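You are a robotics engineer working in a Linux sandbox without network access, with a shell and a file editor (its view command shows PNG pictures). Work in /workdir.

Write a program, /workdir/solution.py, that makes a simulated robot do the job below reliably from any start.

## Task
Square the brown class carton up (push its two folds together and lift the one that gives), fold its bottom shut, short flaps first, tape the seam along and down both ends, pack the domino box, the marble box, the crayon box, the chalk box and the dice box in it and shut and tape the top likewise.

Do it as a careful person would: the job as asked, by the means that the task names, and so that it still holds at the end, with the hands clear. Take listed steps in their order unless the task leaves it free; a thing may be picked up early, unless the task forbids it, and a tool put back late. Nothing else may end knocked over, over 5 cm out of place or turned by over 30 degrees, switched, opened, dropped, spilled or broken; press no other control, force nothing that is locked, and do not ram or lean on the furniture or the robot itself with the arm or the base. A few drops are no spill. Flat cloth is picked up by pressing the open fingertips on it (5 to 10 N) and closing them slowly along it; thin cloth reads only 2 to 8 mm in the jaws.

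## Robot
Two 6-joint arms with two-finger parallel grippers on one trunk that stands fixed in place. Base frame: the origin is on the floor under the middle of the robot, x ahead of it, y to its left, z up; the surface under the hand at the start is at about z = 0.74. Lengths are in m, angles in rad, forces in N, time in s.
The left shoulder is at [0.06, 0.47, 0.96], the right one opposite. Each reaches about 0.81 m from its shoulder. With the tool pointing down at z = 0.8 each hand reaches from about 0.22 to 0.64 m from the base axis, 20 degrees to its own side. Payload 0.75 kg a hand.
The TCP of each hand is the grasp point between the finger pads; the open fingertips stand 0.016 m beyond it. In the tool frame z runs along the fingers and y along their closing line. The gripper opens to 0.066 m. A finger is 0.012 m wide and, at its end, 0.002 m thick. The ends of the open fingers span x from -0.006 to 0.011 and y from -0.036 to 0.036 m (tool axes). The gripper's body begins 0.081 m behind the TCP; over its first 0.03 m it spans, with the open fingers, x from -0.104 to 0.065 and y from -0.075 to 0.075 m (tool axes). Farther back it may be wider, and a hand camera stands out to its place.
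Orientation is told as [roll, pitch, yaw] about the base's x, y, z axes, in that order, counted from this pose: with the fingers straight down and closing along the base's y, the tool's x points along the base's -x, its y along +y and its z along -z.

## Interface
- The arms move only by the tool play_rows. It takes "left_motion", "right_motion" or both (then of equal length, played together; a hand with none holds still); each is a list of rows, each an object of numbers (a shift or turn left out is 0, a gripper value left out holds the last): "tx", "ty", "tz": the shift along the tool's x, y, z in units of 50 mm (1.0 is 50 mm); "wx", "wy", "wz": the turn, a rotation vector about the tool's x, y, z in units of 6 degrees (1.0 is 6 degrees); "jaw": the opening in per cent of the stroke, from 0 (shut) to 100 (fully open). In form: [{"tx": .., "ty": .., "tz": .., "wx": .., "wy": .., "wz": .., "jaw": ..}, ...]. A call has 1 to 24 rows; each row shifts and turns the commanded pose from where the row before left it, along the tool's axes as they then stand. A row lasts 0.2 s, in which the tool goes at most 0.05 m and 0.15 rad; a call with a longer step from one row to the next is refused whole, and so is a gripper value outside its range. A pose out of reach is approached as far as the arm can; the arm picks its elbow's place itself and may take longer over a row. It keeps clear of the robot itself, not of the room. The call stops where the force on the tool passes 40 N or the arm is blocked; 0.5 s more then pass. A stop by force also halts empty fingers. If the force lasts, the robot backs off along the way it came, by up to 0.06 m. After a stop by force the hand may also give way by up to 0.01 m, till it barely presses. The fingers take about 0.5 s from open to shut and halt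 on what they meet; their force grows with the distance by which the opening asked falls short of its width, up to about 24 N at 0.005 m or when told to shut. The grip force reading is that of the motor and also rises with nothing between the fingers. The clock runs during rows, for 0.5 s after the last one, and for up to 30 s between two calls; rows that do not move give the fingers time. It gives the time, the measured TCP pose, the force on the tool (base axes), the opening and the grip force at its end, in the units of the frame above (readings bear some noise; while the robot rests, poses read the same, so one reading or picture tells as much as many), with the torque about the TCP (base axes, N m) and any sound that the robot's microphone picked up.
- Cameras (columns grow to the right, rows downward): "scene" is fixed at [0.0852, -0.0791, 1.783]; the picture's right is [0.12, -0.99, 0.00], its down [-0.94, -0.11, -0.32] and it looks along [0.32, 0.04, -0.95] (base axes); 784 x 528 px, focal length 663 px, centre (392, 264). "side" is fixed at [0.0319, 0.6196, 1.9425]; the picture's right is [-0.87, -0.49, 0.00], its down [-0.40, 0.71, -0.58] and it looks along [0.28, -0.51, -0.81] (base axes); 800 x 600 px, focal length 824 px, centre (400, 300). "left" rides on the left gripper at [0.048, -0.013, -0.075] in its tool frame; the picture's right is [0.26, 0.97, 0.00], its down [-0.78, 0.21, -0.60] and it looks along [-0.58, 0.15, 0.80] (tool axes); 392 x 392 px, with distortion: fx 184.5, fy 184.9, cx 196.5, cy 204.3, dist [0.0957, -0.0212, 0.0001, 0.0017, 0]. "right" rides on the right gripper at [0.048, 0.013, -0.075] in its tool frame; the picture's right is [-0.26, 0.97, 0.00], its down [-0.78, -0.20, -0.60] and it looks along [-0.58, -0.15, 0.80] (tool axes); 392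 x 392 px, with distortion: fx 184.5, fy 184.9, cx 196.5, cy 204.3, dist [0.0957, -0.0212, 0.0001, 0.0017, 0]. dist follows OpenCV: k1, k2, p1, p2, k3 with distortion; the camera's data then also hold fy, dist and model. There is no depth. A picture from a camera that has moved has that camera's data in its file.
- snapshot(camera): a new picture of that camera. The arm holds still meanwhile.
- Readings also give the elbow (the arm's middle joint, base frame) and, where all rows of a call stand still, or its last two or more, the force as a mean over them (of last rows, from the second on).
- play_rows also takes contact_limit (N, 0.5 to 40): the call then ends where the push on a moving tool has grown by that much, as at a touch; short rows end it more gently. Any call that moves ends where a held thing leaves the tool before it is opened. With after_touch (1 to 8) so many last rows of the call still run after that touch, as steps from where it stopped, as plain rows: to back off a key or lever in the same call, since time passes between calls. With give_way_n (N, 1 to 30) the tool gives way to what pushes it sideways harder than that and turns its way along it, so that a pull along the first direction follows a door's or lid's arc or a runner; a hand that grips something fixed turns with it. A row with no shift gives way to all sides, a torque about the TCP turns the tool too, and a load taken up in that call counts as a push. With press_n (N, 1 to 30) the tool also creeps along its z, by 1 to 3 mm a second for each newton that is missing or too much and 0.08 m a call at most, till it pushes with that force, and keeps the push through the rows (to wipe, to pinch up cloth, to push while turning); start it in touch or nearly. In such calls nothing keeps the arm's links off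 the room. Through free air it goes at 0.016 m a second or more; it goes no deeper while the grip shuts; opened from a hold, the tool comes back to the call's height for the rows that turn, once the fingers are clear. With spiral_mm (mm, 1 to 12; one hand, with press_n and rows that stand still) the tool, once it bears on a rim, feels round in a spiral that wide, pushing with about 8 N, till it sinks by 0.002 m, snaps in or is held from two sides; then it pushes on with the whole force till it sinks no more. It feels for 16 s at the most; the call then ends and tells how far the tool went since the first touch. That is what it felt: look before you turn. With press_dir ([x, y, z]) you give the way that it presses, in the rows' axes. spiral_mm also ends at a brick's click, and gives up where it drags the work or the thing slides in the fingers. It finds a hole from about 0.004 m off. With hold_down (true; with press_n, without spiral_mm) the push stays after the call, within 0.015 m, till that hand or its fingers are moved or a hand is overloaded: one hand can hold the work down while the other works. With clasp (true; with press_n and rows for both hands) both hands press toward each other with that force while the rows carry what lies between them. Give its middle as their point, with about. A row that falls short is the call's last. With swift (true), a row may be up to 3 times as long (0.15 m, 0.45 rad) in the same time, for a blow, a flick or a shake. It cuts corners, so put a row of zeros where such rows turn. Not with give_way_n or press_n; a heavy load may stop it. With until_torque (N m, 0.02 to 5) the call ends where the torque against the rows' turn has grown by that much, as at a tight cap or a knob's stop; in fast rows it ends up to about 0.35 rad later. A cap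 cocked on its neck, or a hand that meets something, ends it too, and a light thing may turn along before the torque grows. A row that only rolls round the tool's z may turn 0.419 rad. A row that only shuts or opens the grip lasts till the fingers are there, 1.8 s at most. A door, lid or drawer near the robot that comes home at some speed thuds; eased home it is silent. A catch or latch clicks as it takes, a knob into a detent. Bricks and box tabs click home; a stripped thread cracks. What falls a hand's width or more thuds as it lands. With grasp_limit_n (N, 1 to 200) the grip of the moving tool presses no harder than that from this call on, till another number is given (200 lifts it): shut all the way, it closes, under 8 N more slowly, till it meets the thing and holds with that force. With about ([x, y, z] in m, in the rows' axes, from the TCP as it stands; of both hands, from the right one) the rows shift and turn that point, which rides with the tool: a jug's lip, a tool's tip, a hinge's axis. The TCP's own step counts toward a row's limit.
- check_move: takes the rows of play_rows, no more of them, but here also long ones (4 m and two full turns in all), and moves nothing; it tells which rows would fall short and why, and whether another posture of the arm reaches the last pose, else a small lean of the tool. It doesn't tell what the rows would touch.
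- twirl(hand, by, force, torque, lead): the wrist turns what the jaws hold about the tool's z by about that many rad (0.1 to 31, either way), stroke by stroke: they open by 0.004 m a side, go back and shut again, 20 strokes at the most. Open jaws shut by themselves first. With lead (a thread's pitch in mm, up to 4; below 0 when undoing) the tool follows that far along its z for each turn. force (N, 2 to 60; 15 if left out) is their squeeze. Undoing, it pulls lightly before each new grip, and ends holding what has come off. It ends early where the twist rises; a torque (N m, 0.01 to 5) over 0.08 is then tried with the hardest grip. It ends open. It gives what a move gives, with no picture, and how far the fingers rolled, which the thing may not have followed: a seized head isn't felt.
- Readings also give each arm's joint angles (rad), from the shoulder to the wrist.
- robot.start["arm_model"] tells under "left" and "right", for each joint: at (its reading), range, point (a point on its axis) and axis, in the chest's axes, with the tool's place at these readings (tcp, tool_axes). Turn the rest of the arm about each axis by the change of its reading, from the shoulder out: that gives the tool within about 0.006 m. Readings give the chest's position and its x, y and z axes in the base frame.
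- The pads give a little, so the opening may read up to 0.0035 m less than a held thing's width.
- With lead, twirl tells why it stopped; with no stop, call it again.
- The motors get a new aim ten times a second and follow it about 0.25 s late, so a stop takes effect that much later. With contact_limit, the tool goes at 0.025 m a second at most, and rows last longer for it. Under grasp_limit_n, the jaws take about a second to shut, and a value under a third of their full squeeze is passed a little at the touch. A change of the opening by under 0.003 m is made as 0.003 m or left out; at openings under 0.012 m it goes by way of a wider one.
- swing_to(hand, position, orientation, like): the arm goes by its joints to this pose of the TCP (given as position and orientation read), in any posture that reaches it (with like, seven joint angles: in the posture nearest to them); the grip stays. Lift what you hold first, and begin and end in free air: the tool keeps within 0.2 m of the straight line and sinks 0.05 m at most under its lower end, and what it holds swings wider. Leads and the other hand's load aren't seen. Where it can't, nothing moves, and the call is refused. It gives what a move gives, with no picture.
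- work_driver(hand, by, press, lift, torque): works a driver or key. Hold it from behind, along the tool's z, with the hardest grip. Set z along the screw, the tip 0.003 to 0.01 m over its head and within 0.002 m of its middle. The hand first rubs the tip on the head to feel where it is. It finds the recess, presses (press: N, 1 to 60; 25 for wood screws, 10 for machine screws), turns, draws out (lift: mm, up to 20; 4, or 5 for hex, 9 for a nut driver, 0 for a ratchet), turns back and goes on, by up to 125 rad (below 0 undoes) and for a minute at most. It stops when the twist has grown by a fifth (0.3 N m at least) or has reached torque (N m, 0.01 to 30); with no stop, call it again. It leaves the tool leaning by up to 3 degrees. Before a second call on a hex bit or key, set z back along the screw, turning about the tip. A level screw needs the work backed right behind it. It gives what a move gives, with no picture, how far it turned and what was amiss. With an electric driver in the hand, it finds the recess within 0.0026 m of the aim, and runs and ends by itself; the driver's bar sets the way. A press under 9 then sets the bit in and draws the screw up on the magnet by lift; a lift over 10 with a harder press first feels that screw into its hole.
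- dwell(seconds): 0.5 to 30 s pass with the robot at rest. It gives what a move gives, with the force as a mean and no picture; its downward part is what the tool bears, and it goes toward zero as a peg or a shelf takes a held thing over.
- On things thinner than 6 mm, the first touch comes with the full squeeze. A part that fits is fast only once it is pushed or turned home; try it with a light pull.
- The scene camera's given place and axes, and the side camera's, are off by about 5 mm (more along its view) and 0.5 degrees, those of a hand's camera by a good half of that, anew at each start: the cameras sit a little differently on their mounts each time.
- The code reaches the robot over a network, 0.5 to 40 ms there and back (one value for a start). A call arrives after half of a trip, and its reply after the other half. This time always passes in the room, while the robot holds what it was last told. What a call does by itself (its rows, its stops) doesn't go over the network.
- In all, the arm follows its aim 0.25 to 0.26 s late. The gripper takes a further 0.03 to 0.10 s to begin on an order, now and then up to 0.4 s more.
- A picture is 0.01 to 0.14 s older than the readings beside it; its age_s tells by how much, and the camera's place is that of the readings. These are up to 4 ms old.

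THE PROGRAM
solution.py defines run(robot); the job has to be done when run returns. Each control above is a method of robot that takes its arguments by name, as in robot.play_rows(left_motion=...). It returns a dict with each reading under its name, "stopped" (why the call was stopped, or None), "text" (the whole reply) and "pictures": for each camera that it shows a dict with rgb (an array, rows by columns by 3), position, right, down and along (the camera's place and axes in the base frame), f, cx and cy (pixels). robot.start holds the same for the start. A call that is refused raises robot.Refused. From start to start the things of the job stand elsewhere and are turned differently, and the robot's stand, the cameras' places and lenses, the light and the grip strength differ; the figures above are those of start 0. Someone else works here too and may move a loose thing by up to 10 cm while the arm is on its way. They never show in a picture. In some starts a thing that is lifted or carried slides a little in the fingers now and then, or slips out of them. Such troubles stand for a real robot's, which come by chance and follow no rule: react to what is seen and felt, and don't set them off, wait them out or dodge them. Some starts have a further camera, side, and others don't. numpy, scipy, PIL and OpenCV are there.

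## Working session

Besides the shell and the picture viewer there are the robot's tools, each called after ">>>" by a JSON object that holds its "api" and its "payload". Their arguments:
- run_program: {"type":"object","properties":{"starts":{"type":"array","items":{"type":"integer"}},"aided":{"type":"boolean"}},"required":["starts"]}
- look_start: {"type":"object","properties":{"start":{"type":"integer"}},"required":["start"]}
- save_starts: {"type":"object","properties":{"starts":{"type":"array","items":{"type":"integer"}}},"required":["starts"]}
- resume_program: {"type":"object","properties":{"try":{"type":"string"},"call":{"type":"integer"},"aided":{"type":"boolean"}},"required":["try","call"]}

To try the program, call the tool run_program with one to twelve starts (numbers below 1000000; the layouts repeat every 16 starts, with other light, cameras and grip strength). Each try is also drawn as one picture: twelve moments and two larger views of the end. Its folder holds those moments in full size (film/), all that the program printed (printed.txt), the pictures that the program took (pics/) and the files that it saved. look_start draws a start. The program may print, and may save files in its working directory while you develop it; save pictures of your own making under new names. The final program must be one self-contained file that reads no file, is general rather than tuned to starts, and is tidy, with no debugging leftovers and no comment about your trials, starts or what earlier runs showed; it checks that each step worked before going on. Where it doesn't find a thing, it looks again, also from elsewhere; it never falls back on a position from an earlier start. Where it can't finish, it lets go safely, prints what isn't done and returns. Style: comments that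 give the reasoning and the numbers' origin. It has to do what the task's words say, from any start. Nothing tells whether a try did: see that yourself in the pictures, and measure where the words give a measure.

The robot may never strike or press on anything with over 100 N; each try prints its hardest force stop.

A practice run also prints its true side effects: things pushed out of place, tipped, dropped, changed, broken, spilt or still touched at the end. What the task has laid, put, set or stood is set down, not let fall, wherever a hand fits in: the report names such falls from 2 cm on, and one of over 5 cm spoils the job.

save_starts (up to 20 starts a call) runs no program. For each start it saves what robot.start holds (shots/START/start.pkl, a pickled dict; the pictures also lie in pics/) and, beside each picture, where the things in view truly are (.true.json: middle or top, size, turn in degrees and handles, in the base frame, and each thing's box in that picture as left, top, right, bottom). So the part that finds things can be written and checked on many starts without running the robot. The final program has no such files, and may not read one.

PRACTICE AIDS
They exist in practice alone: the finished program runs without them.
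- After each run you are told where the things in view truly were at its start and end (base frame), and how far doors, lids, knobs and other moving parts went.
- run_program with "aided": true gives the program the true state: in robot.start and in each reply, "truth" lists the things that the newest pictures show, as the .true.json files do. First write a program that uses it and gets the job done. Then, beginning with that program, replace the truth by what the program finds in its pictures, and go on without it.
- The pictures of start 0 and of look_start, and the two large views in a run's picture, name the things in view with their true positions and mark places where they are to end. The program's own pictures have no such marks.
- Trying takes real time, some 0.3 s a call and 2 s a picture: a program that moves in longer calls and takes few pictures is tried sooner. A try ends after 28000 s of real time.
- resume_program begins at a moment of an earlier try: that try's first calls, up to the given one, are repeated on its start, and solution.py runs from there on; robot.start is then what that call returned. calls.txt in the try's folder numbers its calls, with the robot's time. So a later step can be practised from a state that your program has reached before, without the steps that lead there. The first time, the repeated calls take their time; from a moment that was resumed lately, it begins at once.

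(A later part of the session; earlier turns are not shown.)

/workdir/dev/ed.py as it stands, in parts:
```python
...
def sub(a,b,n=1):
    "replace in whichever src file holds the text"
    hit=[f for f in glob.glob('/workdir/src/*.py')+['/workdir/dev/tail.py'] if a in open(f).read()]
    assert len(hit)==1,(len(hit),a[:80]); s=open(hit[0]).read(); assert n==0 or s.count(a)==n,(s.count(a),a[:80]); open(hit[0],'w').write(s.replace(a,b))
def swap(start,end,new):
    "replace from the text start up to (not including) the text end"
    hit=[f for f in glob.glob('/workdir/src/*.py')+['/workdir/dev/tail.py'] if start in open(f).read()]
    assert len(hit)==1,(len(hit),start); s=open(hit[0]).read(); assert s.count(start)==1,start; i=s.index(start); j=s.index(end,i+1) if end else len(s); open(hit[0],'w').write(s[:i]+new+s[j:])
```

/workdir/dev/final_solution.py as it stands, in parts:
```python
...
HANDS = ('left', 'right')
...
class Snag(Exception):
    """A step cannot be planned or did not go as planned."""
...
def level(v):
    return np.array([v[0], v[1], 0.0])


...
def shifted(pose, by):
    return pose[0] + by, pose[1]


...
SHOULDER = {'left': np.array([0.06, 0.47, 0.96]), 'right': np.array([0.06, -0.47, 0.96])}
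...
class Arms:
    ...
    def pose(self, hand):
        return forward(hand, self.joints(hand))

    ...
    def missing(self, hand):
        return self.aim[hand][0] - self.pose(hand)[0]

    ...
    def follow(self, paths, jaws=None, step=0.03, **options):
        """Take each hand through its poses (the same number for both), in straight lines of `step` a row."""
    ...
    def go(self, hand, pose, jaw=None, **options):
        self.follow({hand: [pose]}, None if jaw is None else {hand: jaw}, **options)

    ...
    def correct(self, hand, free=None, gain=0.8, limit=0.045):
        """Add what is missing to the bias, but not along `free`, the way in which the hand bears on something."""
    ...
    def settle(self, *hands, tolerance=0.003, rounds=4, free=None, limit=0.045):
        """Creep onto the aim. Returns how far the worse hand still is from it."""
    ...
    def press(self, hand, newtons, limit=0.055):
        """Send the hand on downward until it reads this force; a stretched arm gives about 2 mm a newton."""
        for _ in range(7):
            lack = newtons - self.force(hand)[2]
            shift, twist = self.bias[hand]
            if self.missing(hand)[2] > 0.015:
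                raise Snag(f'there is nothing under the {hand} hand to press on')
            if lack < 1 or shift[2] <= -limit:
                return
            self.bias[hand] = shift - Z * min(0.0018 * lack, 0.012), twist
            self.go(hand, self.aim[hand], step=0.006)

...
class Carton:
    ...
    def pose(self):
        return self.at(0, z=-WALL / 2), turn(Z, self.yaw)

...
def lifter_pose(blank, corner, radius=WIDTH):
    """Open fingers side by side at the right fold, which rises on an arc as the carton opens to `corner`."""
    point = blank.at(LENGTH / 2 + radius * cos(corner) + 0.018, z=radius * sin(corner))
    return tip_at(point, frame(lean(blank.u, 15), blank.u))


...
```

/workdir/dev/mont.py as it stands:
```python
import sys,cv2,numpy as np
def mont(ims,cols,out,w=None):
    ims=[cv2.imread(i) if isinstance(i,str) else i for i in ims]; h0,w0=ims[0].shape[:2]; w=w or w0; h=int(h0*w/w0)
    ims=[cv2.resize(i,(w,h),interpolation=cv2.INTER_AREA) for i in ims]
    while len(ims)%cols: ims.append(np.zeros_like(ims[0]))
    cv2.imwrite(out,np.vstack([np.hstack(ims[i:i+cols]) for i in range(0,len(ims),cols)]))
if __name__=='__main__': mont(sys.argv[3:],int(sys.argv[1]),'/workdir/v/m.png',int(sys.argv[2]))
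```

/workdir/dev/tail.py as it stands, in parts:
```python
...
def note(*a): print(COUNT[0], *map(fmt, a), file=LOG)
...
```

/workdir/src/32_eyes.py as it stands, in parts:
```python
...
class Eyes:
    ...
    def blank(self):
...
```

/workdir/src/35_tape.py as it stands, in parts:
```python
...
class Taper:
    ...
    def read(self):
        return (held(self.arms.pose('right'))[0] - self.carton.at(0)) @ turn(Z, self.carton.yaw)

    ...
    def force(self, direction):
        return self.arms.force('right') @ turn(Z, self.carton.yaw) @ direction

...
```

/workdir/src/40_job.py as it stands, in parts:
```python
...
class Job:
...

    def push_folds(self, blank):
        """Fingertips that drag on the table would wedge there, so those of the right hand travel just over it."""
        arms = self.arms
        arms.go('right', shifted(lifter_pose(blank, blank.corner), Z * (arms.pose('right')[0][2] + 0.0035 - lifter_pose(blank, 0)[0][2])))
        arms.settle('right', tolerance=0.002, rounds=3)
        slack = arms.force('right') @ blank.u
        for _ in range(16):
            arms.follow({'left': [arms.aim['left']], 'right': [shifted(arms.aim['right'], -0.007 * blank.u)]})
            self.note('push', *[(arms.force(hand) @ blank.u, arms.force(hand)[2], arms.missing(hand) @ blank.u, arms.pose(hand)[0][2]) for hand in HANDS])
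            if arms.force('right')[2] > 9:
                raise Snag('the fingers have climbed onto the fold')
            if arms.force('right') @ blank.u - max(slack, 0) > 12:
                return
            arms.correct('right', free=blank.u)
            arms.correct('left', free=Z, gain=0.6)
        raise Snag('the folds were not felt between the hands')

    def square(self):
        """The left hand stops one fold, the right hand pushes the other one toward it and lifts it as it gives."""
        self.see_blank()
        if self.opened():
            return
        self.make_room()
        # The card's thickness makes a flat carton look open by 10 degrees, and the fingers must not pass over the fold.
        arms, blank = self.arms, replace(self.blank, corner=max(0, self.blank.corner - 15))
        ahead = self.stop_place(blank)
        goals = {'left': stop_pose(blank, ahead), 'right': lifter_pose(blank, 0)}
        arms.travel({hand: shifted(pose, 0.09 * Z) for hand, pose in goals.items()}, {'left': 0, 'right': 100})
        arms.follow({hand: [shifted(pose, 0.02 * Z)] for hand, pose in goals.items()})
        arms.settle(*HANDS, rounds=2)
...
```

```bash
cd /workdir; cat dev/opens.py; python3 dev/opens.py 113 114 115 2>&1 | cut -c1-200 | tail -40; sed -n 1,60p src/30_poses.py
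```

```text
import glob,re,sys,numpy as np
num=lambda s:[float(x) for x in re.findall(r'-?\d+\.?\d*',s)]
for d in [d for a in sys.argv[1:] for d in sorted(glob.glob(f'runs/{a}_*'))]:
    L=open(d+'/log.txt').read().split('#### step 3 ')[0].split('\n'); yaw=None
    for i,l in enumerate(L):
        w=l.split()
        if len(w)<2: continue
        if w[1]=='blank': b=num(l)[1:4]
        if w[1]=='down': dz=num(l)[9]
        if w[1]=='push' and not any(' push ' in x for x in L[i+1:i+4]):
            v=num(l); u=np.array([np.cos(np.radians(b[2])),np.sin(np.radians(b[2]))]); seq=[]; end='ok'; lft=''
            for x in L[i+1:i+22]:
                if 'SNAG' in x: end='CLIMB' if 'climbed' in x else 'RISE' if 'rises' in x else 'SLIP' if 'slipped' in x else 'other'; break
                if '~ r' in x and len(seq)<7: r=num(x); seq.append('%d'%(np.array(r[14:16])@u))
                if '~ l' in x and not lft: r=num(x); lft='L%.0f'%(np.array(r[14:16])@u)
            print(d[5:].replace('_start','/').ljust(7),end.ljust(5),'(%.2f %.2f %.0f)'%tuple(b),'L F%.0f z%.0f miss%.0f'%(v[1],v[2],v[3]*1e3),'R F%.0f z%.0f miss%.0f h%.0f'%(v[5],v[6],v[7]*1e3,(v[8]-dz)*1e3),' '.join(seq),lft)
115/19  CLIMB (0.46 -0.03 -113) L F-3 z12 miss2 R F14 z11 miss-14 h2  
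115/19  RISE  (0.46 -0.02 -110) L F-9 z13 miss13 R F15 z0 miss-18 h3 9 10 12 15 18 15 0 
115/19  RISE  (0.47 -0.01 -111) L F-8 z10 miss14 R F14 z0 miss-17 h2 9 11 13 15 16 17 2 
115/19  RISE  (0.45 -0.01 -106) L F-6 z11 miss8 R F13 z2 miss-16 h2 7 9 12 12 13 14 0 
115/19  RISE  (0.45 -0.01 -107) L F-6 z12 miss11 R F14 z1 miss-20 h3 10 10 10 13 14 17 0 
115/19  RISE  (0.46 -0.00 -108) L F-8 z11 miss12 R F15 z2 miss-18 h1 10 12 13 17 15 18 1 
115/20  ok    (0.43 -0.12 -82) L F-5 z12 miss0 R F12 z3 miss-30 h6 13 10 11 11 8 5 6 L-8
115/24  RISE  (0.44 -0.12 -104) L F-5 z11 miss10 R F13 z0 miss-19 h3 11 11 12 13 14 15 0 
115/24  RISE  (0.45 -0.11 -106) L F-11 z10 miss15 R F14 z1 miss-21 h3 13 13 13 14 15 16 0 
115/24  RISE  (0.46 -0.10 -107) L F-7 z9 miss11 R F13 z2 miss-18 h2 10 11 14 13 12 14 0 
115/24  ok    (0.43 -0.10 -105) L F-2 z7 miss5 R F12 z8 miss-17 h3 9 11 9 10 7 6 5 L-6
115/26  ok    (0.46 -0.20 -63) L F-9 z15 miss-0 R F13 z-1 miss-37 h5 12 11 12 12 8 6 4 L-17
115/27  CLIMB (0.41 -0.09 -91) L F-3 z7 miss4 R F12 z10 miss-26 h4  
115/27  RISE  (0.42 -0.11 -89) L F-5 z8 miss2 R F13 z0 miss-30 h3 11 14 13 13 13 14 1 
115/27  ok    (0.40 -0.09 -87) L F-9 z13 miss2 R F12 z1 miss-23 h6 9 9 10 9 7 4 5 L-12
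115/29  ok    (0.42 -0.01 -76) L F-7 z11 miss2 R F13 z5 miss-48 h5 12 12 13 11 8 7 4 L-8
115/30  RISE  (0.42 -0.13 -93) L F-9 z12 miss4 R F14 z1 miss-32 h3 14 12 14 15 13 13 0 
115/30  ok    (0.42 -0.14 -92) L F-9 z9 miss6 R F14 z4 miss-30 h6 12 10 10 10 9 5 3 L-7


# ---------------------------------------------------------------- where the hands go
PARKED = {'left': (np.array([0.22, 0.55, 1.12]), TOOL_DOWN), 'right': (np.array([0.22, -0.62, 1.12]), TOOL_DOWN)}
ROOM = 0.025         # room that is enough, in reach and around things: more than the arms' and cameras' errors
FINGER = STROKE / 2


def roomiest(options, room, what, enough=ROOM, least=0.0):
    """The first option that leaves enough room, or else the one that leaves most."""
    best, most = None, least
    for option in options:
        found = room(option, most)
        if found >= enough:
            return option
        if found > most:
            best, most = option, found
    if best is None:
        raise Snag(f'there is no room to {what}')
    return best


def least_of(rooms, floor):
    """The least of some rooms, which are worked out only while the result can still beat `floor`."""
    least = np.inf
    for room in rooms:
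        least = min(least, room)
        if least <= floor:
            break
    return least


def stop_pose(blank, ahead, corner=0):
    """Shut fingers on the table at the left fold. As the wall there rises they climb it and then lean back, so
    that the hand clears both the wall and the goods behind it."""
    z = 0.055 * np.clip((corner - 30) / 35, 0, 1)
    point = blank.at(-LENGTH / 2 - 0.012 + z * cos(corner) / sin(max(corner, 30)), ahead, z)
    return tip_at(point, frame(lean(-blank.u, max(20, corner - 52)), -blank.ahead))


def lifter_pose(blank, corner, radius=WIDTH):
    """Open fingers side by side at the right fold, which rises on an arc as the carton opens to `corner`."""
    point = blank.at(LENGTH / 2 + radius * cos(corner) + 0.018, z=radius * sin(corner))
    return tip_at(point, frame(lean(blank.u, 15), blank.u))


def pinch_pose(carton, side, along, tilt, angle):
    """Fingers astride a long flap that stands at `angle`, the hand tilted in its plane toward the right end."""
    point = carton.on_flap(side, angle, FLAP - 0.02, along)
    up = unit(point - carton.on_flap(side, angle, 0, along))
    return point, frame(-up * cos(tilt) - carton.u * sin(tilt), -carton.u)


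def haul_poses(carton):
    """Each hand holds a long flap toward its own shoulder. The left one has to lean, and stays 2 cm over the short flap."""
    return {'left': pinch_pose(carton, 'far', -0.06, -42, carton.flaps['far']),
            'right': pinch_pose(carton, 'near', 0.085, 5, carton.flaps['near'])}


def end_pusher_pose(carton, end, angle):
```

```bash
cd /workdir; cat dev/ed.py; cat dev/build.py; cat dev/exp.py | head -80; cat dev/tail.py
```

```text
import glob
def sub(a,b,n=1):
    "replace in whichever src file holds the text"
    hit=[f for f in glob.glob('/workdir/src/*.py')+['/workdir/dev/tail.py'] if a in open(f).read()]
    assert len(hit)==1,(len(hit),a[:80]); s=open(hit[0]).read(); assert n==0 or s.count(a)==n,(s.count(a),a[:80]); open(hit[0],'w').write(s.replace(a,b))
def swap(start,end,new):
    "replace from the text start up to (not including) the text end"
    hit=[f for f in glob.glob('/workdir/src/*.py')+['/workdir/dev/tail.py'] if start in open(f).read()]
    assert len(hit)==1,(len(hit),start); s=open(hit[0]).read(); assert s.count(start)==1,start; i=s.index(start); j=s.index(end,i+1) if end else len(s); open(hit[0],'w').write(s[:i]+new+s[j:])
# build.py [run step] [-l last] : src/*.py + dev/tail.py -> solution.py ; prints the call to resume from
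import sys,glob,re
a=sys.argv[1:]; last=None
if '-l' in a: i=a.index('-l'); last=int(a[i+1]); del a[i:i+2]
res=None; steps=None
if '-s' in a: i=a.index('-s'); steps=a[i+1]; del a[i:i+2]
if a:
    run=sorted(glob.glob('/workdir/runs/'+a[0]+'*'))[-1].split('/')[-1]; res=(run,int(a[1]))
    for l in open(f'/workdir/runs/{run}/log.txt'):
        if re.match(r'\d+ #### (step|end) %s\b'%a[1],l): print('resume',run,'call',l.split()[0])
s=''.join(open(f).read() for f in sorted(glob.glob('/workdir/src/*.py')))+open('/workdir/dev/tail.py').read()+(open('/workdir/dev/exp.py').read() if steps else '')+f'\nRESUME={res!r}\nLAST={last!r}\nSTEPS={steps!r}\n'
open('/workdir/solution.py','w').write(s); compile(s,'solution.py','exec')

def restore(j, run, call):
    f = open('/workdir/runs/%s/raw.pkl' % run, 'rb')
    while True:
        d = pickle.load(f)
        if d['call'] == call: break
    a = j.arms; a.sent = d['sent']; COUNT[0] = call
    for h in HANDS:
        q = inverse(h, a.sent[h], a.joints(h)); a.aim[h] = forward(h, q + a.offsets[h]); a.bias[h] = np.zeros(3), np.eye(3)
def exp1(j, run, call):
    restore(j, run, call); [j.arms.sent.update({h: j.arms.read_pose(h)}) for h in HANDS]; j.gun = None; j.carton = j.carton.folded(90, *ENDS, *SIDES); j.come_away(); j.carton = j.eyes.carton(j.carton)
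    j.persist('gun', j.ready_gun)
def exp2(j):
    j.gun_home = Gun(j.gun_home.handle + (0.07, -0.03, 0), 15); j.persist('gun', j.return_gun)

def exp3(j):
    a = j.arms; j.park(); j.park(); j.find_gun(); goal = Gun(j.gun.handle, j.gun.yaw - 50)
    def track(poses_at, values, **k):
        for v in values:
            a.go('right', poses_at(v)['right'], step=0.012); g = TRUTH[0].look(['right']).get('blue tape gun') or TRUTH[0].look(['scene']).get('blue tape gun')
            if g and g.get('handles'):
                e = np.array(g['centre']) - g['handles'][0]; A = turn(Z, goal.yaw)
                note('GUN', v, 'e', e @ A, 'slope %.0f' % np.degrees(np.arctan2(-e[2], (e @ A)[0])), 'handle-tcp', (g['handles'][0] - a.pose('right')[0]) @ A, g['yaw'], g['tilt'], 'F', (a.force('right') @ A).round(), 'w %.4f' % a.width('right'))
    a.track = track; j.lay_gun(goal); j.find_gun()

def exp4(j, run, call, tilts, asides=(0,), **kw):
    import re
    restore(j, run, call); L = [l for l in open('/workdir/runs/%s/log.txt' % run) if l.split()[0].isdigit() and int(l.split()[0]) <= call]
    num = lambda s: [float(x) for x in re.findall(r'-?\d+\.?\d*', s)]
    v = num([l for l in L if ' fit C(' in l][-1]); j.carton = Carton(np.array([v[1], v[2], 0]), v[3], j.carton.rim).folded(90, *ENDS, *SIDES)
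    v = num([l for l in L if ' seam ' in l][-1])
    t = object.__new__(Taper); t.arms, t.carton, t.top, t.handle, t.side, t.level, t.ripped_at = j.arms, j.carton, replace(TOP), j.arms.width('right'), v[1], v[2], 0
    t.place, t.tilt = (held(j.arms.aim['right'])[0] - j.carton.at(0)) @ turn(Z, j.carton.yaw), 66; t.sag = Z * 0.008
    note('seam', t.side, t.level)
    for tilt, aside in zip(tilts, itertools.cycle(asides)):
        face = replace(END, tilt=tilt, **kw)
        t.fly((0.17, 0.05, 95))
        try: t.roll_down(face, *j.stroke, t.side + aside)
        except Miss as m: note('   missed', m)
        t.lift(face); t.fly((0.175, -0.015, 112), step=0.004); probe(t, 'after')


# ================================================================ development only
import os, pickle, time, traceback
np.set_printoptions(precision=3, suppress=True, linewidth=200)
LOG = open('log.txt', 'w', buffering=1)
COUNT = [0]; RAW = open('raw.pkl', 'wb')
def fmt(a):
    if isinstance(a, (float, np.floating)): return '%.3f' % a
    if isinstance(a, Carton): return 'C(%.3f,%.3f y%.1f c%.0f %s)' % (*a.middle[:2], a.yaw, a.corner, ' '.join('%s%.0f' % (k[0].upper(), v) for k, v in a.flaps.items()))
    if isinstance(a, Clasp): return 'K(%s p%d g%d c%d)' % (a.out[:2].round(), a.pitch, a.give, a.camera)
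    if isinstance(a, dict): return fmt(tuple(a.values()))
    if isinstance(a, Blank): return 'B(%.3f,%.3f y%.1f c%.0f)' % (*a.middle[:2], a.yaw, a.corner)
    if isinstance(a, tuple): return '(' + ' '.join(map(fmt, a)) + ')'
    return str(a)
def note(*a): print(COUNT[0], *map(fmt, a), file=LOG)
_call = Arms.call
def call(self, name, **k):
    try: reply = _call(self, name, **k)
    finally: COUNT[0] += 1
    if name == 'snapshot':
        LASTSHOT[0] = reply; os.makedirs('shots', exist_ok=True); p = reply['pictures'][k['camera']]
        cv2.imwrite('shots/%04d_%s.jpg' % (COUNT[0], k['camera']), p['rgb'][..., ::-1], [cv2.IMWRITE_JPEG_QUALITY, 97])
        pickle.dump(dict(picture={a: b for a, b in p.items() if a != 'rgb'}, truth=reply.get('truth'), joints={h: self.joints(h) for h in HANDS}, offsets=self.offsets), open('shots/%04d.pkl' % COUNT[0], 'wb'))
    for l in reply['text'].split('\n'):
        if not l.startswith(('left_', 'right_', 'chest', 'time_s', 'taken', 'left joints allow', 'right joints allow', 'stops so far')) and l: note('  !!', l[:200])
    return reply
Arms.call = call
_follow = Arms.follow
def follow(self, paths, *a, **k):
    try: _follow(self, paths, *a, **k)
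    finally:
        pickle.dump(dict(call=COUNT[0], sent=dict(self.sent), offsets=self.offsets, reply={k: v for k, v in self.reply.items() if k.startswith(('left_', 'right_'))}), RAW); RAW.flush()
        for h in paths:
            p = self.pose(h); note('    ~', h[0], 't=%.1f' % self.reply['time_s'], 'at', p[0], 'miss', ((paths[h][-1][0] - p[0]) * 1000).round().astype(int), 'rot', Rotation.from_matrix(paths[h][-1][1] @ p[1].T).as_rotvec(degrees=True).round().astype(int),
                 'bias', (self.bias[h][0] * 1000).round().astype(int), 'F', self.force(h).round().astype(int), 'w %.4f' % self.width(h), 'q', self.joints(h).round(1))
Arms.follow = follow
Job.note = staticmethod(note)

class Truth:
    "what the truth lists of the newest pictures say"
    def __init__(s, arms): s.arms = arms; s.all = {}; s.take(arms.reply)
    def take(s, r):
        new = {t['name'].replace('brown class carton ', ''): t for t in r.get('truth') or []}; s.all.update(new); return new
    def look(s, cams=('scene', 'side', 'right', 'left'), tag=None):
        T = {}; pics = {}
        for c in cams:
            if c != cams[0] and len(cams) > 1 and (tag in ('blank', 'goods') or sum('flap' in k for k in T) >= 5 and any('wall' in k for k in T)): break
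            try: r = s.arms.call('snapshot', camera=c)
            except Snag: continue
            T.update(s.take(r)); pics[c] = r['pictures'][c]
        if False:
            os.makedirs('looks', exist_ok=True)
            pickle.dump(dict(truth=T, pictures={k: {a: b for a, b in p.items() if a != 'rgb'} for k, p in pics.items()}, call=COUNT[0], tag=tag,
                             poses={h: s.arms.pose(h) for h in HANDS}, widths={h: s.arms.width(h) for h in HANDS}), open('looks/%d.pkl' % COUNT[0], 'wb'))
        return T
    @staticmethod
    def walls(T):
        "centre of each wall and the carton's own axes u (left->right wall) and a (to the top flaps)"
        W = {}; u = a = d = None
        for w in ('front', 'back', 'left', 'right'):
            for e, sg in (('bottom', 1), ('top', -1)):
                t = T.get(f'{w} {e} flap')
                if t:
                    ax = np.array(t['axis'])
                    if w == 'front': u = -sg * ax
                    if w == 'back': u = sg * ax
                    if w == 'left': d = sg * ax
                    if w == 'right': d = -sg * ax
            t = T.get(w + ' wall')
            if t: a = -np.array(t['axis'])
        if a is None and u is not None and d is not None: a = unit(np.cross(d, u))
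        if a is None: return None
        for w in ('front', 'back', 'left', 'right'):
            for e, sg in (('bottom', 1), ('top', -1)):
                t = T.get(f'{w} {e} flap')
                if t: W[w] = np.array(t['pivot']) + sg * a * (0.0505 if w in ('front', 'back') else 0.047)
            t = T.get(w + ' wall')
            if t: W[w] = np.array(t['centre'])
        th = [t['now'] if w != 'back' else 180 - t['now'] for w in ('left', 'right', 'back') for t in [T.get(w + ' wall')] if t]
        th = np.mean(th) if th else np.degrees(np.arccos(np.clip(unit(u) @ unit(d), -1, 1)))
        if 'left' in W and 'right' in W: u = W['right'] - W['left']
        if u is None: u = turn(a, th) @ d
        u = unit(u); d = turn(a, -th) @ u
        off = dict(front=-WIDTH / 2 * d, back=WIDTH / 2 * d, left=-LENGTH / 2 * u, right=LENGTH / 2 * u)
        return np.mean([W[w] - off[w] for w in W], axis=0), u, d, a, th
    def state(s, T, guess=None):
        got = s.walls(T)
        if got is None:
            t, i = T.get('brown class carton'), T.get('inside')
            if not t and not i: return None
            u = way((t or i)['yaw']); th = getattr(guess, 'corner', 90.0)
            if (t['tilt'] < 45) if t else isinstance(guess, Blank):
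                return Blank(level(t['centre'] if t else np.array(i['top']) + 0.0445 * np.cross(Z, u)), bearing(u), th)
            if not t or guess is None: return None
            if u @ way(-45) < 0: u = -u
            d = turn(Z, th) @ u; m = min((level(t['centre']) + k * WIDTH / 2 * d for k in (1, -1)), key=lambda m: np.linalg.norm(m - guess.middle))
            return Carton(m, bearing(u), t['centre'][2] + WALL / 2, th + 0.001, dict.fromkeys(ENDS + SIDES, np.nan))
        m, u, d, a, th = got
        if abs(a[2]) < 0.7: return Blank(level(m - WIDTH / 2 * d), bearing(u), th)
        e = 'bottom' if a[2] < 0 else 'top'; names = dict(left='left', right='right', near='front', far='back')
        if np.cross(u, d)[2] < 0: d = -d; th = 180 - th; names.update(near='back', far='front')
        if u @ way(-45) < 0: u = -u; names = dict(left='right', right='left', near=names['far'], far=names['near'])
        return Carton(level(m), bearing(u), m[2] + WALL / 2, th, {k: T.get(f'{w} {e} flap', {}).get('now', np.nan) for k, w in names.items()})

def trail(e): return ' < '.join('%s:%d' % (f.name, f.lineno) for f in traceback.extract_tb(e.__traceback__)[::-1] if f.name not in ('follow', 'play', 'go', 'persist'))
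def check(self, tag):
    if os.environ.get('DRY') or tag != 'snag': return
    T = TRUTH[0].look(('scene',), tag=tag); a = self.arms
    try: c = TRUTH[0].state(T, self.carton or self.blank)
    except Exception: c = None
    note('==', tag, 't=%.0f' % a.reply['time_s'], c,
         *['%s miss %s F %s w %.4f' % (h[0], (a.missing(h) * 1000).round().astype(int), a.force(h).round().astype(int), a.width(h)) for h in HANDS if np.linalg.norm(a.aim[h][0] - PARKED[h][0]) > 0.02])
Job.check = check
_fits = Eyes.fits
def fits(self, views, thing, share):
    got = _fits(self, views, thing, share); T = TRUTH[0].take(LASTSHOT[0]) if LASTSHOT[0] else {}
    try: c = TRUTH[0].walls(T) and TRUTH[0].state(T, thing)
    except Exception: c = None
    if c and type(c) is type(thing): note('      truth', c, 'err', ((thing.middle - c.middle)[:2] * 1000).round(), '%.1f' % near_angle(thing.yaw - c.yaw, 0, 180))
    return got
Eyes.fits = fits
LASTSHOT = [None]
TRUTH = [None]

def run(robot):
    job = Job(robot); TRUTH[0] = Truth(job.arms); first = 0
    def state():
        return dict(job={k: (type(v).__name__, v) for k, v in vars(job).items() if k not in ('arms', 'eyes')}, arms={k: v for k, v in vars(job.arms).items() if k not in ('robot', 'reply')},
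                    eyes={k: v for k, v in vars(job.eyes).items() if k not in ('arms', 'things', 'latest')}, reply={k: v for k, v in job.arms.reply.items() if k != 'pictures'}, count=COUNT[0], all=TRUTH[0].all)
    class P(pickle.Pickler):
        def persistent_id(s, o): return (type(o).__name__, vars(o)) if type(o).__name__ in ('Block', 'Blank', 'Carton', 'Gun', 'Camera') else None
    class U(pickle.Unpickler):
        def persistent_load(s, p): o = object.__new__(globals()[p[0]]); vars(o).update(p[1]); return o
    if RESUME:
        first = RESUME[1]; d = U(open('/workdir/runs/%s/state/%d.pkl' % RESUME, 'rb')).load()
        vars(job).update({k: v[1] for k, v in d['job'].items()}); vars(job.arms).update(d['arms']); vars(job.eyes).update(d['eyes']); job.eyes.things = job.things; job.arms.reply = d['reply'] if 'left_position' not in robot.start else robot.start; job.arms.aim.update({h: PARKED[h] for h in HANDS if np.allclose(job.arms.aim[h][0], PARKED[h][0])}); COUNT[0] = d['count']; TRUTH[0].all = d['all']
    os.makedirs('state', exist_ok=True)
    for i, step in list(enumerate([(s, eval('lambda: '+s,dict(globals(),j=job))) for s in STEPS.split(';')] if STEPS else job.steps()))[0 if STEPS else first:LAST]:
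        P(open('state/%d.pkl' % i, 'wb')).dump(state()); note('#### step', i, step[0], 't=%.0f' % job.arms.reply['time_s']); t0 = time.process_time()
        try:
            if STEPS: step[1]()
            elif not job.persist(*step): raise Snag('given up')
        except Exception as e:
            note('FAILED', repr(e), ' < '.join('%s:%d' % (f.name, f.lineno) for f in traceback.extract_tb(e.__traceback__)[::-1])); print('failed', i, repr(e)); return
    P(open('state/%d.pkl' % (i + 1), 'wb')).dump(state()); note('#### end', i + 1)


def true_gun(g, guess):
    "axes of the gun from its centre, handle, yaw and tilt"
    e = np.array(g['centre']) - np.array(g['handles'][0])
    def res(v):
        A = Rotation.from_rotvec(v).as_matrix() @ guess
        return np.r_[(A @ (0.0934, 0.017, 0) - e) / 0.0005, (np.degrees(np.arccos(A[2, 2])) - g['tilt']) / 0.3, near_angle(bearing(A[:, 0]) - g['yaw'], 0) / 0.3 * 0.3, v / 0.3]
    s = least_squares(res, np.zeros(3)); A = Rotation.from_rotvec(s.x).as_matrix() @ guess
    return np.array(g['handles'][0]) - A @ GUN_HANDLE, A, np.degrees(guess.T @ s.x).round(1), s.cost

def true_roller(taper):
    T = TRUTH[0].look(['side'], tag=None); g = T.get('blue tape gun')
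    if not g or not g.get('handles'): T = TRUTH[0].look(['scene']); g = T.get('blue tape gun')
    if not g or not g.get('handles'): return 'unseen'
    c = TRUTH[0].state(T, taper.carton) or taper.carton; A = turn(Z, c.yaw)
    p, R, off, cost = true_gun(g, held(taper.arms.pose('right'))[1]); R = A.T @ R
    return 'true %s tilt %.0f twist/swivel/rock %s axis %s cost %.1f' % ((p - c.at(0)) @ A, np.degrees(np.arctan2(-R[2, 0], R[0, 0])), off, R[:, 2].round(2), cost)



def probe(taper, tag):
    if TRUTH[0].all and PROBE: note('   PROBE', tag, 'read', taper.read(), 'F', (taper.arms.force('right') @ turn(Z, taper.carton.yaw)).round(1), true_roller(taper))
PROBE = True

def in_hand(j, tag, cam='right'):
    "the gun's true pose against the one reckoned from the joints, and its roller on the carton"
    T = TRUTH[0].look([cam]); g = T.get('blue tape gun')
    if not g or not g.get('handles'): return note('GUN', tag, 'unseen')
    a = j.arms; p0, R0 = held(a.pose('right')); p, R, off, cost = true_gun(g, R0); c = j.carton; A = turn(Z, c.yaw)
    note('GUN', tag, 'twist/swivel/pry', off, 'grip', ((p + R @ GUN_GRIP - p0 - R0 @ GUN_GRIP) @ R0 * 1000).round(), 'true', ((p - c.at(0)) @ A * 1000).round(), 'read', ((p0 - c.at(0)) @ A * 1000).round(),
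         'axis', (A.T @ R[:, 2]).round(2), 'F', (a.force('right') @ A).round(1), 'w %.1f' % (1000 * a.width('right')), 'ff %.0f' % a.reply['right_finger_force'], a.sounds)
```

```bash
cd /workdir; cp -r src dev/src_ctx18; python3 - <<'E'
exec(open('/workdir/dev/ed.py').read())
swap("    def push_folds(self, blank):","    def square(self):",'''    def push_folds(self, blank):
        """Push until the folds are felt. The right fingertips have to meet theirs at its middle, 4 to 6 mm over the
        table: lower, they wedge under it and lift the carton unopened, and higher, they climb onto it."""
        arms = self.arms
        table = arms.pose('right')[0][2]
        start = shifted(lifter_pose(blank, blank.corner), Z * (table + 0.005 - lifter_pose(blank, 0)[0][2]))
        for tries in range(1, 5):
            arms.go('right', start, step=0.012)
            arms.settle('right', tolerance=0.002, rounds=3)
            slack = max(0, arms.force('right') @ blank.u)
            for _ in range(16):
                arms.follow({'left': [arms.aim['left']], 'right': [shifted(arms.aim['right'], -0.007 * blank.u)]})
                self.note('push', *[(arms.force(hand) @ blank.u, arms.force(hand)[2], arms.missing(hand) @ blank.u, arms.pose(hand)[0][2]) for hand in HANDS])
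                height, borne = arms.pose('right')[0][2] - table, arms.force('right')[2]
                climbed = borne > 9 and height > 0.0055
                if climbed or arms.force('right') @ blank.u - slack > 12:
                    break
                arms.correct('right', free=blank.u)
                arms.correct('left', free=Z, gain=0.6)
            else:
                raise Snag('the folds were not felt between the hands')
            if not climbed and (height > 0.0037 or borne > 4.5 or tries == 4):
                return
            self.note('again', height, borne)
            back = arms.pose('right')[0] + (0.025 if climbed else 0.012) * blank.u - start[0]
            start = shifted(start, blank.u * (back @ blank.u) + Z * (-0.002 if climbed else 0.0052 - height))
        raise Snag('the fingers have climbed onto the fold')

''')
sub('''        """Send the hand on downward until it reads this force; a stretched arm gives about 2 mm a newton."""
        for _ in range(7):''','''        """Send the hand on downward until it reads this force. An arm gives the more the farther out the hand is,
        about 2 mm a newton at 0.6 m from the shoulder."""
        give = 0.005 * np.sum(level(self.aim[hand][0] - SHOULDER[hand]) ** 2)
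        for _ in range(7):''')
sub("self.bias[hand] = shift - Z * min(0.0018 * lack, 0.012), twist","self.bias[hand] = shift - Z * min(np.clip(give, 0.0006, 0.0018) * lack, 0.012), twist")
E
grep -n "press(" src/*.py; grep -h "pressed" runs/11*/log.txt | head
```

```text
src/10_arms.py:313:    def press(self, hand, newtons, limit=0.055):
src/40_job.py:76:        arms.press('right', 12)
src/40_job.py:460:        arms.press('left', 13)
src/40_job.py:487:        arms.press('right', 7)
src/40_job.py:510:        self.arms.press('left', 13)
57 pressed 0.017 [-2.5 -3.1 16.5]
117 pressed 0.016 [-7.  -7.3 22.9]
41 pressed 0.018 [-4.4 -3.3 14.4]
51 pressed 0.018 [-6.6 -6.4 22.6]
67 pressed 0.018 [-6.4 -5.4 21.1]
82 pressed 0.018 [-6.2 -5.3 21.3]
98 pressed 0.017 [-5.1 -5.  20.9]
55 pressed 0.016 [-5.4 -3.9 18.1]
56 pressed 0.016 [-5.7 -3.9 16.5]
125 pressed 0.016 [-4.  -5.8 18.1]
```

```bash
cd /workdir; grep -n "gun\|SNAG" runs/115_start26/log.txt | sed -n '/^[0-9]*:5[0-9][0-9] /p' | cut -c1-170 | head -50; ls runs/115_start26/shots | sed -n '/05[5-9]/p' | tr '\n' ' '; cat dev/views.py; sed -n '/^class Gun/,/^def /p' src/20_things.py
```

```text
737:501 gun 1 [ 0.389 -0.63   7.5  ] 0.941 0.725
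741:505 gun 1 [ 0.394 -0.63   7.875] 0.930 0.935
747:509 SNAG tape the other half of the bottom stopped in row 7 (right hand): the held thing left the tool; the commanded pose is now the measured one take_gun:1931 < tap
760:521 gun 1 [ 0.383 -0.636 17.25 ] 0.352 0.900
761:521 gun -1 [   0.462   -0.608 -158.25 ] 0.666 0.000
762:521 gun 0 [ 0.392 -0.64  27.   ] 0.305 0.352
767:529 gun 1 [ 0.382 -0.634 15.375] 0.884 0.891
779:540 gun 1 [ 0.385 -0.631 15.   ] 0.938 0.697
784:545 gun 1 [ 0.387 -0.631 15.375] 0.890 0.916
792:550 SNAG tape the other half of the bottom stopped in row 6 (right hand): the held thing left the tool; the commanded pose is now the measured one glide:354 < travel:
805:562 gun 1 [  0.485  -0.724 120.   ] 0.020 0.185
806:562 gun -1 [ 0.291 -0.641 15.   ] 0.000 0.000
807:562 gun 0 [  0.482  -0.713 122.25 ] 0.031 0.324
812:570 gun 1 [  0.496  -0.716 124.5  ] 0.196 0.235
813:570 gun -1 [  0.492  -0.713 147.   ] 0.245 0.928
814:570 gun 0 [  0.478  -0.696 131.25 ] 0.278 0.425
815:570 SNAG tape the other half of the bottom the tape gun is not to be seen search:1044 < gun:1149 < find_gun:1936 < bring_gun:2030 < ready_gun:2038 < tape_half:2057
820:573 gun 1 [  0.484  -0.72  120.   ] 0.024 0.187
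821:573 gun -1 [  0.406  -0.66  -30.   ] 0.007 0.000
822:573 gun 0 [  0.477  -0.716 119.625] 0.017 0.322
827:581 gun 1 [  0.497  -0.715 126.   ] 0.220 0.234
828:581 gun -1 [  0.492  -0.713 147.   ] 0.240 0.933
829:581 gun 0 [  0.482  -0.696 132.   ] 0.310 0.424
830:581 SNAG tape the other half of the bottom the tape gun is not to be seen search:1044 < gun:1149 < find_gun:1936 < bring_gun:2030 < ready_gun:2038 < tape_half:2057
835:584 gun 1 [  0.484  -0.723 120.   ] 0.020 0.187
836:584 gun -1 [ 0.291 -0.641 15.   ] 0.000 0.000
837:584 gun 0 [  0.478  -0.714 120.75 ] 0.022 0.319
842:592 gun 1 [  0.496  -0.714 126.   ] 0.202 0.235
843:592 gun -1 [  0.491  -0.713 146.625] 0.239 0.939
844:592 gun 0 [  0.481  -0.695 132.   ] 0.323 0.428
845:592 SNAG tape the other half of the bottom the tape gun is not to be seen search:1044 < gun:1149 < find_gun:1936 < bring_gun:2030 < ready_gun:2038 < tape_half:2057
850:595 gun 1 [  0.461  -0.733 105.   ] 0.000 0.000
851:595 gun -1 [ 0.291 -0.641 15.   ] 0.000 0.000
852:595 gun 0 [  0.478  -0.715 120.75 ] 0.019 0.316
0059.pkl 0059_scene.jpg 0551.pkl 0551_scene.jpg 0562.pkl 0562_scene.jpg 0564.pkl 0564_right.jpg 0566.pkl 0566_right.jpg 0568.pkl 0568_right.jpg 0571.pkl 0571_scene.jpg 0573.pkl 0573_scene.jpg 0575.pkl 0575_right.jpg 0577.pkl 0577_right.jpg 0579.pkl 0579_right.jpg 0582.pkl 0582_scene.jpg 0584.pkl 0584_scene.jpg 0586.pkl 0586_right.jpg 0588.pkl 0588_right.jpg 0590.pkl 0590_right.jpg 0593.pkl 0593_scene.jpg 0595.pkl 0595_scene.jpg 0597.pkl 0597_right.jpg 0599.pkl 0599_right.jpg exec(open('/workdir/dev/off.py').read())
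import pickle, os
class U(pickle.Unpickler):
    def persistent_load(s, p): o = object.__new__(G[p[0]]); vars(o).update(p[1]); return o
def state(run, step=None):
    fs=sorted(glob.glob(f'/workdir/runs/{run}/state/*.pkl'),key=lambda f:int(os.path.basename(f)[:-4]))
    return U(open(fs[-1] if step is None else f'/workdir/runs/{run}/state/{step}.pkl','rb')).load()
def view(run, call, st=None):
    e=(st or state(run))['eyes']; f=glob.glob(f'/workdir/runs/{run}/shots/{call:04d}_*.jpg')[0]; cam=f.split('_')[-1][:-4]
    d=pickle.load(open(f'/workdir/runs/{run}/shots/{call:04d}.pkl','rb')); p=dict(d['picture'],rgb=cv2.imread(f)[...,::-1])
    pose=e['fixed'] if cam=='scene' else compose(forward(cam,d['joints'][cam]),e['mounts'][cam])
    v=View(p,pose,e['gains'][cam]); v.truth=d['truth']; return v
class Gun:
    """The tape gun as it lies: on its side with the reel up (1), or after a fall with the reel down (-1) or on edge (0)."""
    handle: np.ndarray
    yaw: float
    side: int = 1

    def pose(self):
        """Unless it lies on its frame, it rests on the reel and on the tail of the handle."""
        axes = turn(Z, self.yaw) @ turn(Y, -5 * (self.side < 1)) @ turn(X, 90 * (1 - self.side))
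        return self.handle - 0.009 * Z * (self.side < 1) - axes @ GUN_HANDLE, axes

    def shape(self):
        """The handle, and what shows of the reel: its hub, the third of that which the frame leaves free, or the tape."""
        reel = {1: 0.037 * CIRCLE + 0.027 * Z, -1: 0.037 * CIRCLE[1:6] - 0.027 * Z,
                0: np.vstack([REEL_RADIUS * CIRCLE + z * Z for z in (-0.024, 0.024)])}[self.side]
        roller, axes = self.pose()
        return [roller + part @ axes.T for part in (cuboid(GUN_HANDLE + 0.005 * X, 0, (0.13, 0.022, 0.028)), GUN_REEL + reel)]

    def near(self, other, distance, angle):
        return (self.side == other.side and np.linalg.norm(self.handle - other.handle) < distance
                and abs(near_angle(self.yaw - other.yaw, 0)) < angle)

    def blocks(self):
        roller, axes = self.pose()
        top = Z * GUN_THICK / 2
        return {'gun': Block(roller + axes @ (-0.145, 0.02, 0) + top, self.yaw, 0.31, 0.05, GUN_THICK),
                'reel': Block(roller + axes @ GUN_REEL + top, self.yaw, 2 * REEL_RADIUS, 2 * REEL_RADIUS, GUN_THICK)}


def holding(gun_pose):
```

```bash
cd /workdir; S=runs/115_start26/shots; python3 dev/mont.py 2 700 $S/0562_scene.jpg $S/0564_right.jpg $S/0566_right.jpg $S/0568_right.jpg; sed -n 735,800p runs/115_start26/log.txt | cut -c1-200 | grep -v "taped" | head -70
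```

```text
499     ~ l t=868.5 at [ 0.293 -0.082  0.949] miss [  1   1 -10] rot [0 0 0] bias [-2  5 -2] F [ 2 -4 12] w 0.0659 q [ 1.3  0.5  1.5 -0.6  0.5  0.8]
500     ~ r t=873.4 at [ 0.419 -0.608  1.019] miss [-2  1  0] rot [ 0  0 -1] bias [0 0 0] F [1 0 1] w 0.0599 q [-0.8  0.   1.9  0.9  1.3  1.4]
501 gun 1 [ 0.389 -0.63   7.5  ] 0.941 0.725
502     ~ r t=874.5 at [ 0.42  -0.606  1.018] miss [-2  1  1] rot [ 0  0 -1] bias [0 0 0] F [ 1 -1  1] w 0.0599 q [-0.7  0.   1.9  0.9  1.3  1.4]
503     ~ r t=877.2 at [ 0.431 -0.619  0.818] miss [-5 -2 -2] rot [ 0  1 -1] bias [0 0 0] F [ 1 -1  0] w 0.0599 q [-0.7  0.3  2.3  1.7  0.6  0.7]
504     ~ r t=878.1 at [ 0.428 -0.625  0.801] miss [-1  0 -2] rot [0 0 0] bias [-4 -2 -1] F [-1 -1  2] w 0.0599 q [-0.7  0.4  2.4  2.   0.6  0.5]
505 gun 1 [ 0.394 -0.63   7.875] 0.930 0.935
506     ~ r t=879.4 at [ 0.428 -0.623  0.759] miss [ 4 -2  0] rot [ 0 -1  1] bias [-4 -2 -1] F [-14   5  16] w 0.0586 q [-0.6  0.5  2.3  2.1  0.6  0.3]
507     ~ r t=880.1 at [ 0.429 -0.624  0.759] miss [ 3 -1  0] rot [0 0 0] bias [-1 -4 -1] F [-20   8  22] w 0.0583 q [-0.7  0.5  2.3  2.1  0.6  0.3]
508     ~ r t=881.0 at [ 0.434 -0.627  0.759] miss [-2  2  0] rot [0 0 0] bias [-1 -4 -1] F [-3  0  7] w 0.0219 q [-0.7  0.5  2.3  2.1  0.6  0.3]
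509   !! stopped in row 7 (right hand): the held thing left the tool; the commanded pose is now the measured one
509     ~ r t=883.3 at [ 0.427 -0.613  0.828] miss [ -5   9 191] rot [-1 -1 20] bias [0 0 0] F [-1  0  1] w 0.0000 q [-0.7  0.3  2.3  1.4  0.7  0.8]
509 SNAG tape the other half of the bottom stopped in row 7 (right hand): the held thing left the tool; the commanded pose is now the measured one take_gun:1931 < tape_half:2061
510 == snag t=883 C(0.362,-0.166 y-49.3 c88 L90 R90 N90 F90) l miss [0 0 0] F [0 0 2] w 0.0659 r miss [0 0 0] F [-1  0  1] w 0.0000
511     ~ r t=884.1 at [ 0.427 -0.613  0.828] miss [0 0 0] rot [0 0 0] bias [0 0 0] F [0 0 1] w 0.0000 q [-0.7  0.3  2.3  1.4  0.7  0.8]
512     ~ r t=885.0 at [ 0.428 -0.614  0.828] miss [-1  0  0] rot [0 0 0] bias [0 0 0] F [0 0 0] w 0.0119 q [-0.7  0.3  2.3  1.4  0.7  0.8]
513     ~ r t=886.4 at [ 0.411 -0.621  0.874] miss [-3 -1  5] rot [0 0 0] bias [0 0 0] F [ 2 -2 -2] w 0.0119 q [-0.8  0.2  2.3  1.2  0.8  1. ]
514     ~ r t=888.1 at [ 0.41  -0.621  1.041] miss [1 1 9] rot [-1 -1  0] bias [0 0 0] F [ 1  0 -1] w 0.0119 q [-0.8 -0.1  2.   0.8  1.1  1.7]
515     ~ l t=888.8 at [ 0.292 -0.081  0.95 ] miss [0 0 0] rot [0 0 0] bias [0 0 0] F [-1  3 -1] w 0.0659 q [ 1.3  0.5  1.5 -0.6  0.5  0.8]
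516     ~ l t=889.5 at [ 0.292 -0.081  0.95 ] miss [0 0 0] rot [0 0 0] bias [0 0 0] F [-1  2  0] w 0.0659 q [ 1.3  0.5  1.5 -0.6  0.5  0.8]
517     ~ l t=890.9 at [ 0.279 -0.067  0.992] miss [-1  3  9] rot [-1  0  0] bias [0 0 0] F [ 1 -3  0] w 0.0659 q [ 1.3  0.4  1.5 -0.5  0.6  0.7]
518     ~ l t=891.8 at [ 0.279 -0.066  1.037] miss [ 0 -1 15] rot [-1  0  0] bias [0 0 0] F [ 0 -1 -3] w 0.0659 q [ 1.3  0.3  1.4 -0.4  0.8  0.6]
520     ~ l t=897.9 at [0.221 0.552 1.115] miss [-1 -2  5] rot [1 0 0] bias [0 0 0] F [1 1 2] w 0.0659 q [-0.5 -0.6  1.9  0.   1.8 -0.5]
520     ~ r t=897.9 at [ 0.22  -0.62   1.117] miss [0 0 3] rot [-1  0  1] bias [0 0 0] F [ 0  0 -2] w 0.0659 q [-0.8 -0.4  1.8  0.   1.8 -0.7]
521 fit C(0.358,-0.157 y-50.2 c90 L90 R90 N90 F90) 0.946 0.036
521 gun 1 [ 0.383 -0.636 17.25 ] 0.352 0.900
521 gun -1 [   0.462   -0.608 -158.25 ] 0.666 0.000
521 gun 0 [ 0.392 -0.64  27.   ] 0.305 0.352
522     ~ r t=900.2 at [ 0.321 -0.541  0.974] miss [-1  2 -4] rot [1 1 0] bias [0 0 0] F [ 1 -1  0] w 0.0659 q [-0.4 -0.2  2.1  0.2  1.4 -0.4]
524     ~ r t=902.6 at [ 0.423 -0.374  0.926] miss [ 2 -1  3] rot [0 0 0] bias [0 0 0] F [-3 -2  0] w 0.0659 q [ 0.5  0.7  1.3 -0.4  2.   0. ]
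526     ~ r t=907.5 at [ 0.307 -0.433  0.936] miss [-1  1 -1] rot [1 0 0] bias [0 0 0] F [2 0 0] w 0.0659 q [ 0.3 -0.7  2.8 -0.5  0.4  2.3]
529     ~ r t=914.4 at [ 0.219 -0.619  1.116] miss [ 1 -1  4] rot [0 0 0] bias [0 0 0] F [ 0  1 -2] w 0.0659 q [-0.8 -0.4  1.8  0.   1.8 -0.7]
529 gun 1 [ 0.382 -0.634 15.375] 0.884 0.891
530 bench C(0.360,-0.162 y-52.0 c90 L0 R0 N0 F0) 0.025
530 room 0.022 0.012
532     ~ l t=921.1 at [ 0.256 -0.034  1.011] miss [ 2 -2  0] rot [0 0 0] bias [0 0 0] F [0 3 0] w 0.0659 q [ 1.3  0.2  1.6 -0.5  0.6  0.8]
533     ~ l t=922.2 at [ 0.284 -0.069  0.97 ] miss [ 1  0 -2] rot [0 0 0] bias [ 1 -1  0] F [-1  4  0] w 0.0659 q [ 1.3  0.4  1.5 -0.6  0.5  0.8]
534     ~ l t=923.2 at [ 0.292 -0.08   0.955] miss [ 1  1 -1] rot [0 0 0] bias [ 1 -1  0] F [-2  3  0] w 0.0659 q [ 1.3  0.4  1.5 -0.6  0.5  0.8]
535     ~ l t=924.3 at [ 0.295 -0.084  0.949] miss [ -1   4 -10] rot [1 1 0] bias [ 1 -1  0] F [ 0 -1  2] w 0.0659 q [ 1.3  0.5  1.5 -0.6  0.5  0.8]
536     ~ l t=925.4 at [ 0.297 -0.087  0.948] miss [-3  8 -9] rot [2 2 0] bias [  1  -1 -12] F [ 0 -2  9] w 0.0659 q [ 1.3  0.5  1.5 -0.7  0.4  0.9]
537     ~ l t=926.3 at [ 0.297 -0.089  0.948] miss [-3 10 -9] rot [3 2 1] bias [  1  -1 -19] F [ 0 -1 13] w 0.0659 q [ 1.3  0.5  1.5 -0.7  0.4  0.9]
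538     ~ l t=927.3 at [ 0.294 -0.082  0.948] miss [ 0  3 -9] rot [1 1 0] bias [ -1   7 -19] F [-1  1 15] w 0.0659 q [ 1.3  0.5  1.5 -0.6  0.5  0.8]
539     ~ r t=931.8 at [ 0.405 -0.605  1.021] miss [ 1  1 -2] rot [0 0 0] bias [0 0 0] F [0 0 0] w 0.0597 q [-0.8  0.   1.9  0.8  1.4  1.3]
540 gun 1 [ 0.385 -0.631 15.   ] 0.938 0.697
541     ~ r t=932.9 at [ 0.407 -0.604  1.02 ] miss [ 2  2 -1] rot [0 0 0] bias [0 0 0] F [ 0 -1  1] w 0.0597 q [-0.8  0.   1.9  0.8  1.4  1.3]
542     ~ r t=935.6 at [ 0.423 -0.619  0.821] miss [-3  1 -5] rot [0 1 0] bias [0 0 0] F [1 0 1] w 0.0597 q [-0.7  0.3  2.3  1.5  0.7  0.7]
543     ~ r t=936.3 at [ 0.425 -0.622  0.801] miss [-3  1 -2] rot [0 0 0] bias [-3  1 -4] F [0 0 0] w 0.0597 q [-0.7  0.4  2.3  1.7  0.6  0.6]
544     ~ r t=937.0 at [ 0.423 -0.621  0.798] miss [-1  0  1] rot [0 0 1] bias [-5  1 -5] F [ 0 -1  0] w 0.0597 q [-0.7  0.4  2.3  1.7  0.6  0.6]
545 gun 1 [ 0.387 -0.631 15.375] 0.890 0.916
546     ~ r t=938.3 at [ 0.419 -0.619  0.759] miss [ 5 -2  0] rot [ 0 -1  0] bias [-5  1 -5] F [-10   4  13] w 0.0589 q [-0.7  0.5  2.3  1.9  0.7  0.4]
547     ~ r t=939.0 at [ 0.419 -0.62   0.759] miss [ 5 -2  0] rot [0 0 0] bias [-1  0 -5] F [-17   7  20] w 0.0583 q [-0.7  0.5  2.3  1.9  0.7  0.4]
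548     ~ r t=939.9 at [ 0.423 -0.626  0.759] miss [1 5 0] rot [0 0 1] bias [-1  0 -5] F [-4  0  8] w 0.0219 q [-0.7  0.6  2.3  1.9  0.7  0.4]
549     ~ r t=944.1 at [ 0.409 -0.603  1.001] miss [ 2  1 18] rot [-1 -2  0] bias [-1  0 -5] F [ 0 -1 -6] w 0.0219 q [-0.8  0.1  1.9  0.8  1.4  1.3]
550   !! heard: thud
550   !! stopped in row 6 (right hand): the held thing left the tool; the commanded pose is now the measured one
550     ~ r t=946.1 at [ 0.43  -0.543  1.036] miss [-51 376 184] rot [-86 -67 121] bias [0 0 0] F [0 1 0] w 0.0000 q [-0.5  0.   1.7  0.6  1.4  1.2]
550 SNAG tape the other half of the bottom stopped in row 6 (right hand): the held thing left the tool; the commanded pose is now the measured one glide:354 < travel:383 < __init__:1234 < tape_half:20
551 == snag t=946 C(0.362,-0.165 y-48.8 c88 L90 R90 N90 F90) l miss [0 0 0] F [-1  1  3] w 0.0659 r miss [0 0 0] F [0 1 0] w 0.0000
552     ~ r t=946.9 at [ 0.43  -0.543  1.036] miss [0 0 0] rot [0 0 0] bias [0 0 0] F [ 1 -1  1] w 0.0000 q [-0.5  0.   1.7  0.6  1.4  1.2]
553     ~ r t=947.8 at [ 0.43  -0.543  1.036] miss [0 0 0] rot [0 0 0] bias [0 0 0] F [0 0 1] w 0.0119 q [-0.5  0.   1.7  0.6  1.4  1.2]
554     ~ r t=949.1 at [ 0.423 -0.557  1.083] miss [-1 -1  8] rot [-1 -1  0] bias [0 0 0] F [ 1  0 -1] w 0.0119 q [-0.5  0.   1.6  0.6  1.6  1.2]
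555     ~ r t=950.0 at [ 0.419 -0.555  1.141] miss [ 4 -2  2] rot [0 0 0] bias [0 0 0] F [-2  1 -2] w 0.0119 q [-0.5  0.   1.4  0.6  1.8  1.3]
556     ~ l t=950.8 at [ 0.294 -0.082  0.949] miss [0 0 0] rot [0 0 0] bias [0 0 0] F [0 1 0] w 0.0659 q [ 1.3  0.5  1.5 -0.6  0.5  0.8]
557     ~ l t=951.5 at [ 0.294 -0.082  0.949] miss [0 0 0] rot [0 0 0] bias [0 0 0] F [-2  2  0] w 0.0659 q [ 1.3  0.5  1.5 -0.6  0.5  0.8]
558     ~ l t=952.8 at [ 0.283 -0.067  0.993] miss [-3  2  7] rot [0 0 0] bias [0 0 0] F [ 2 -3  0] w 0.0659 q [ 1.3  0.4  1.5 -0.5  0.6  0.7]
```

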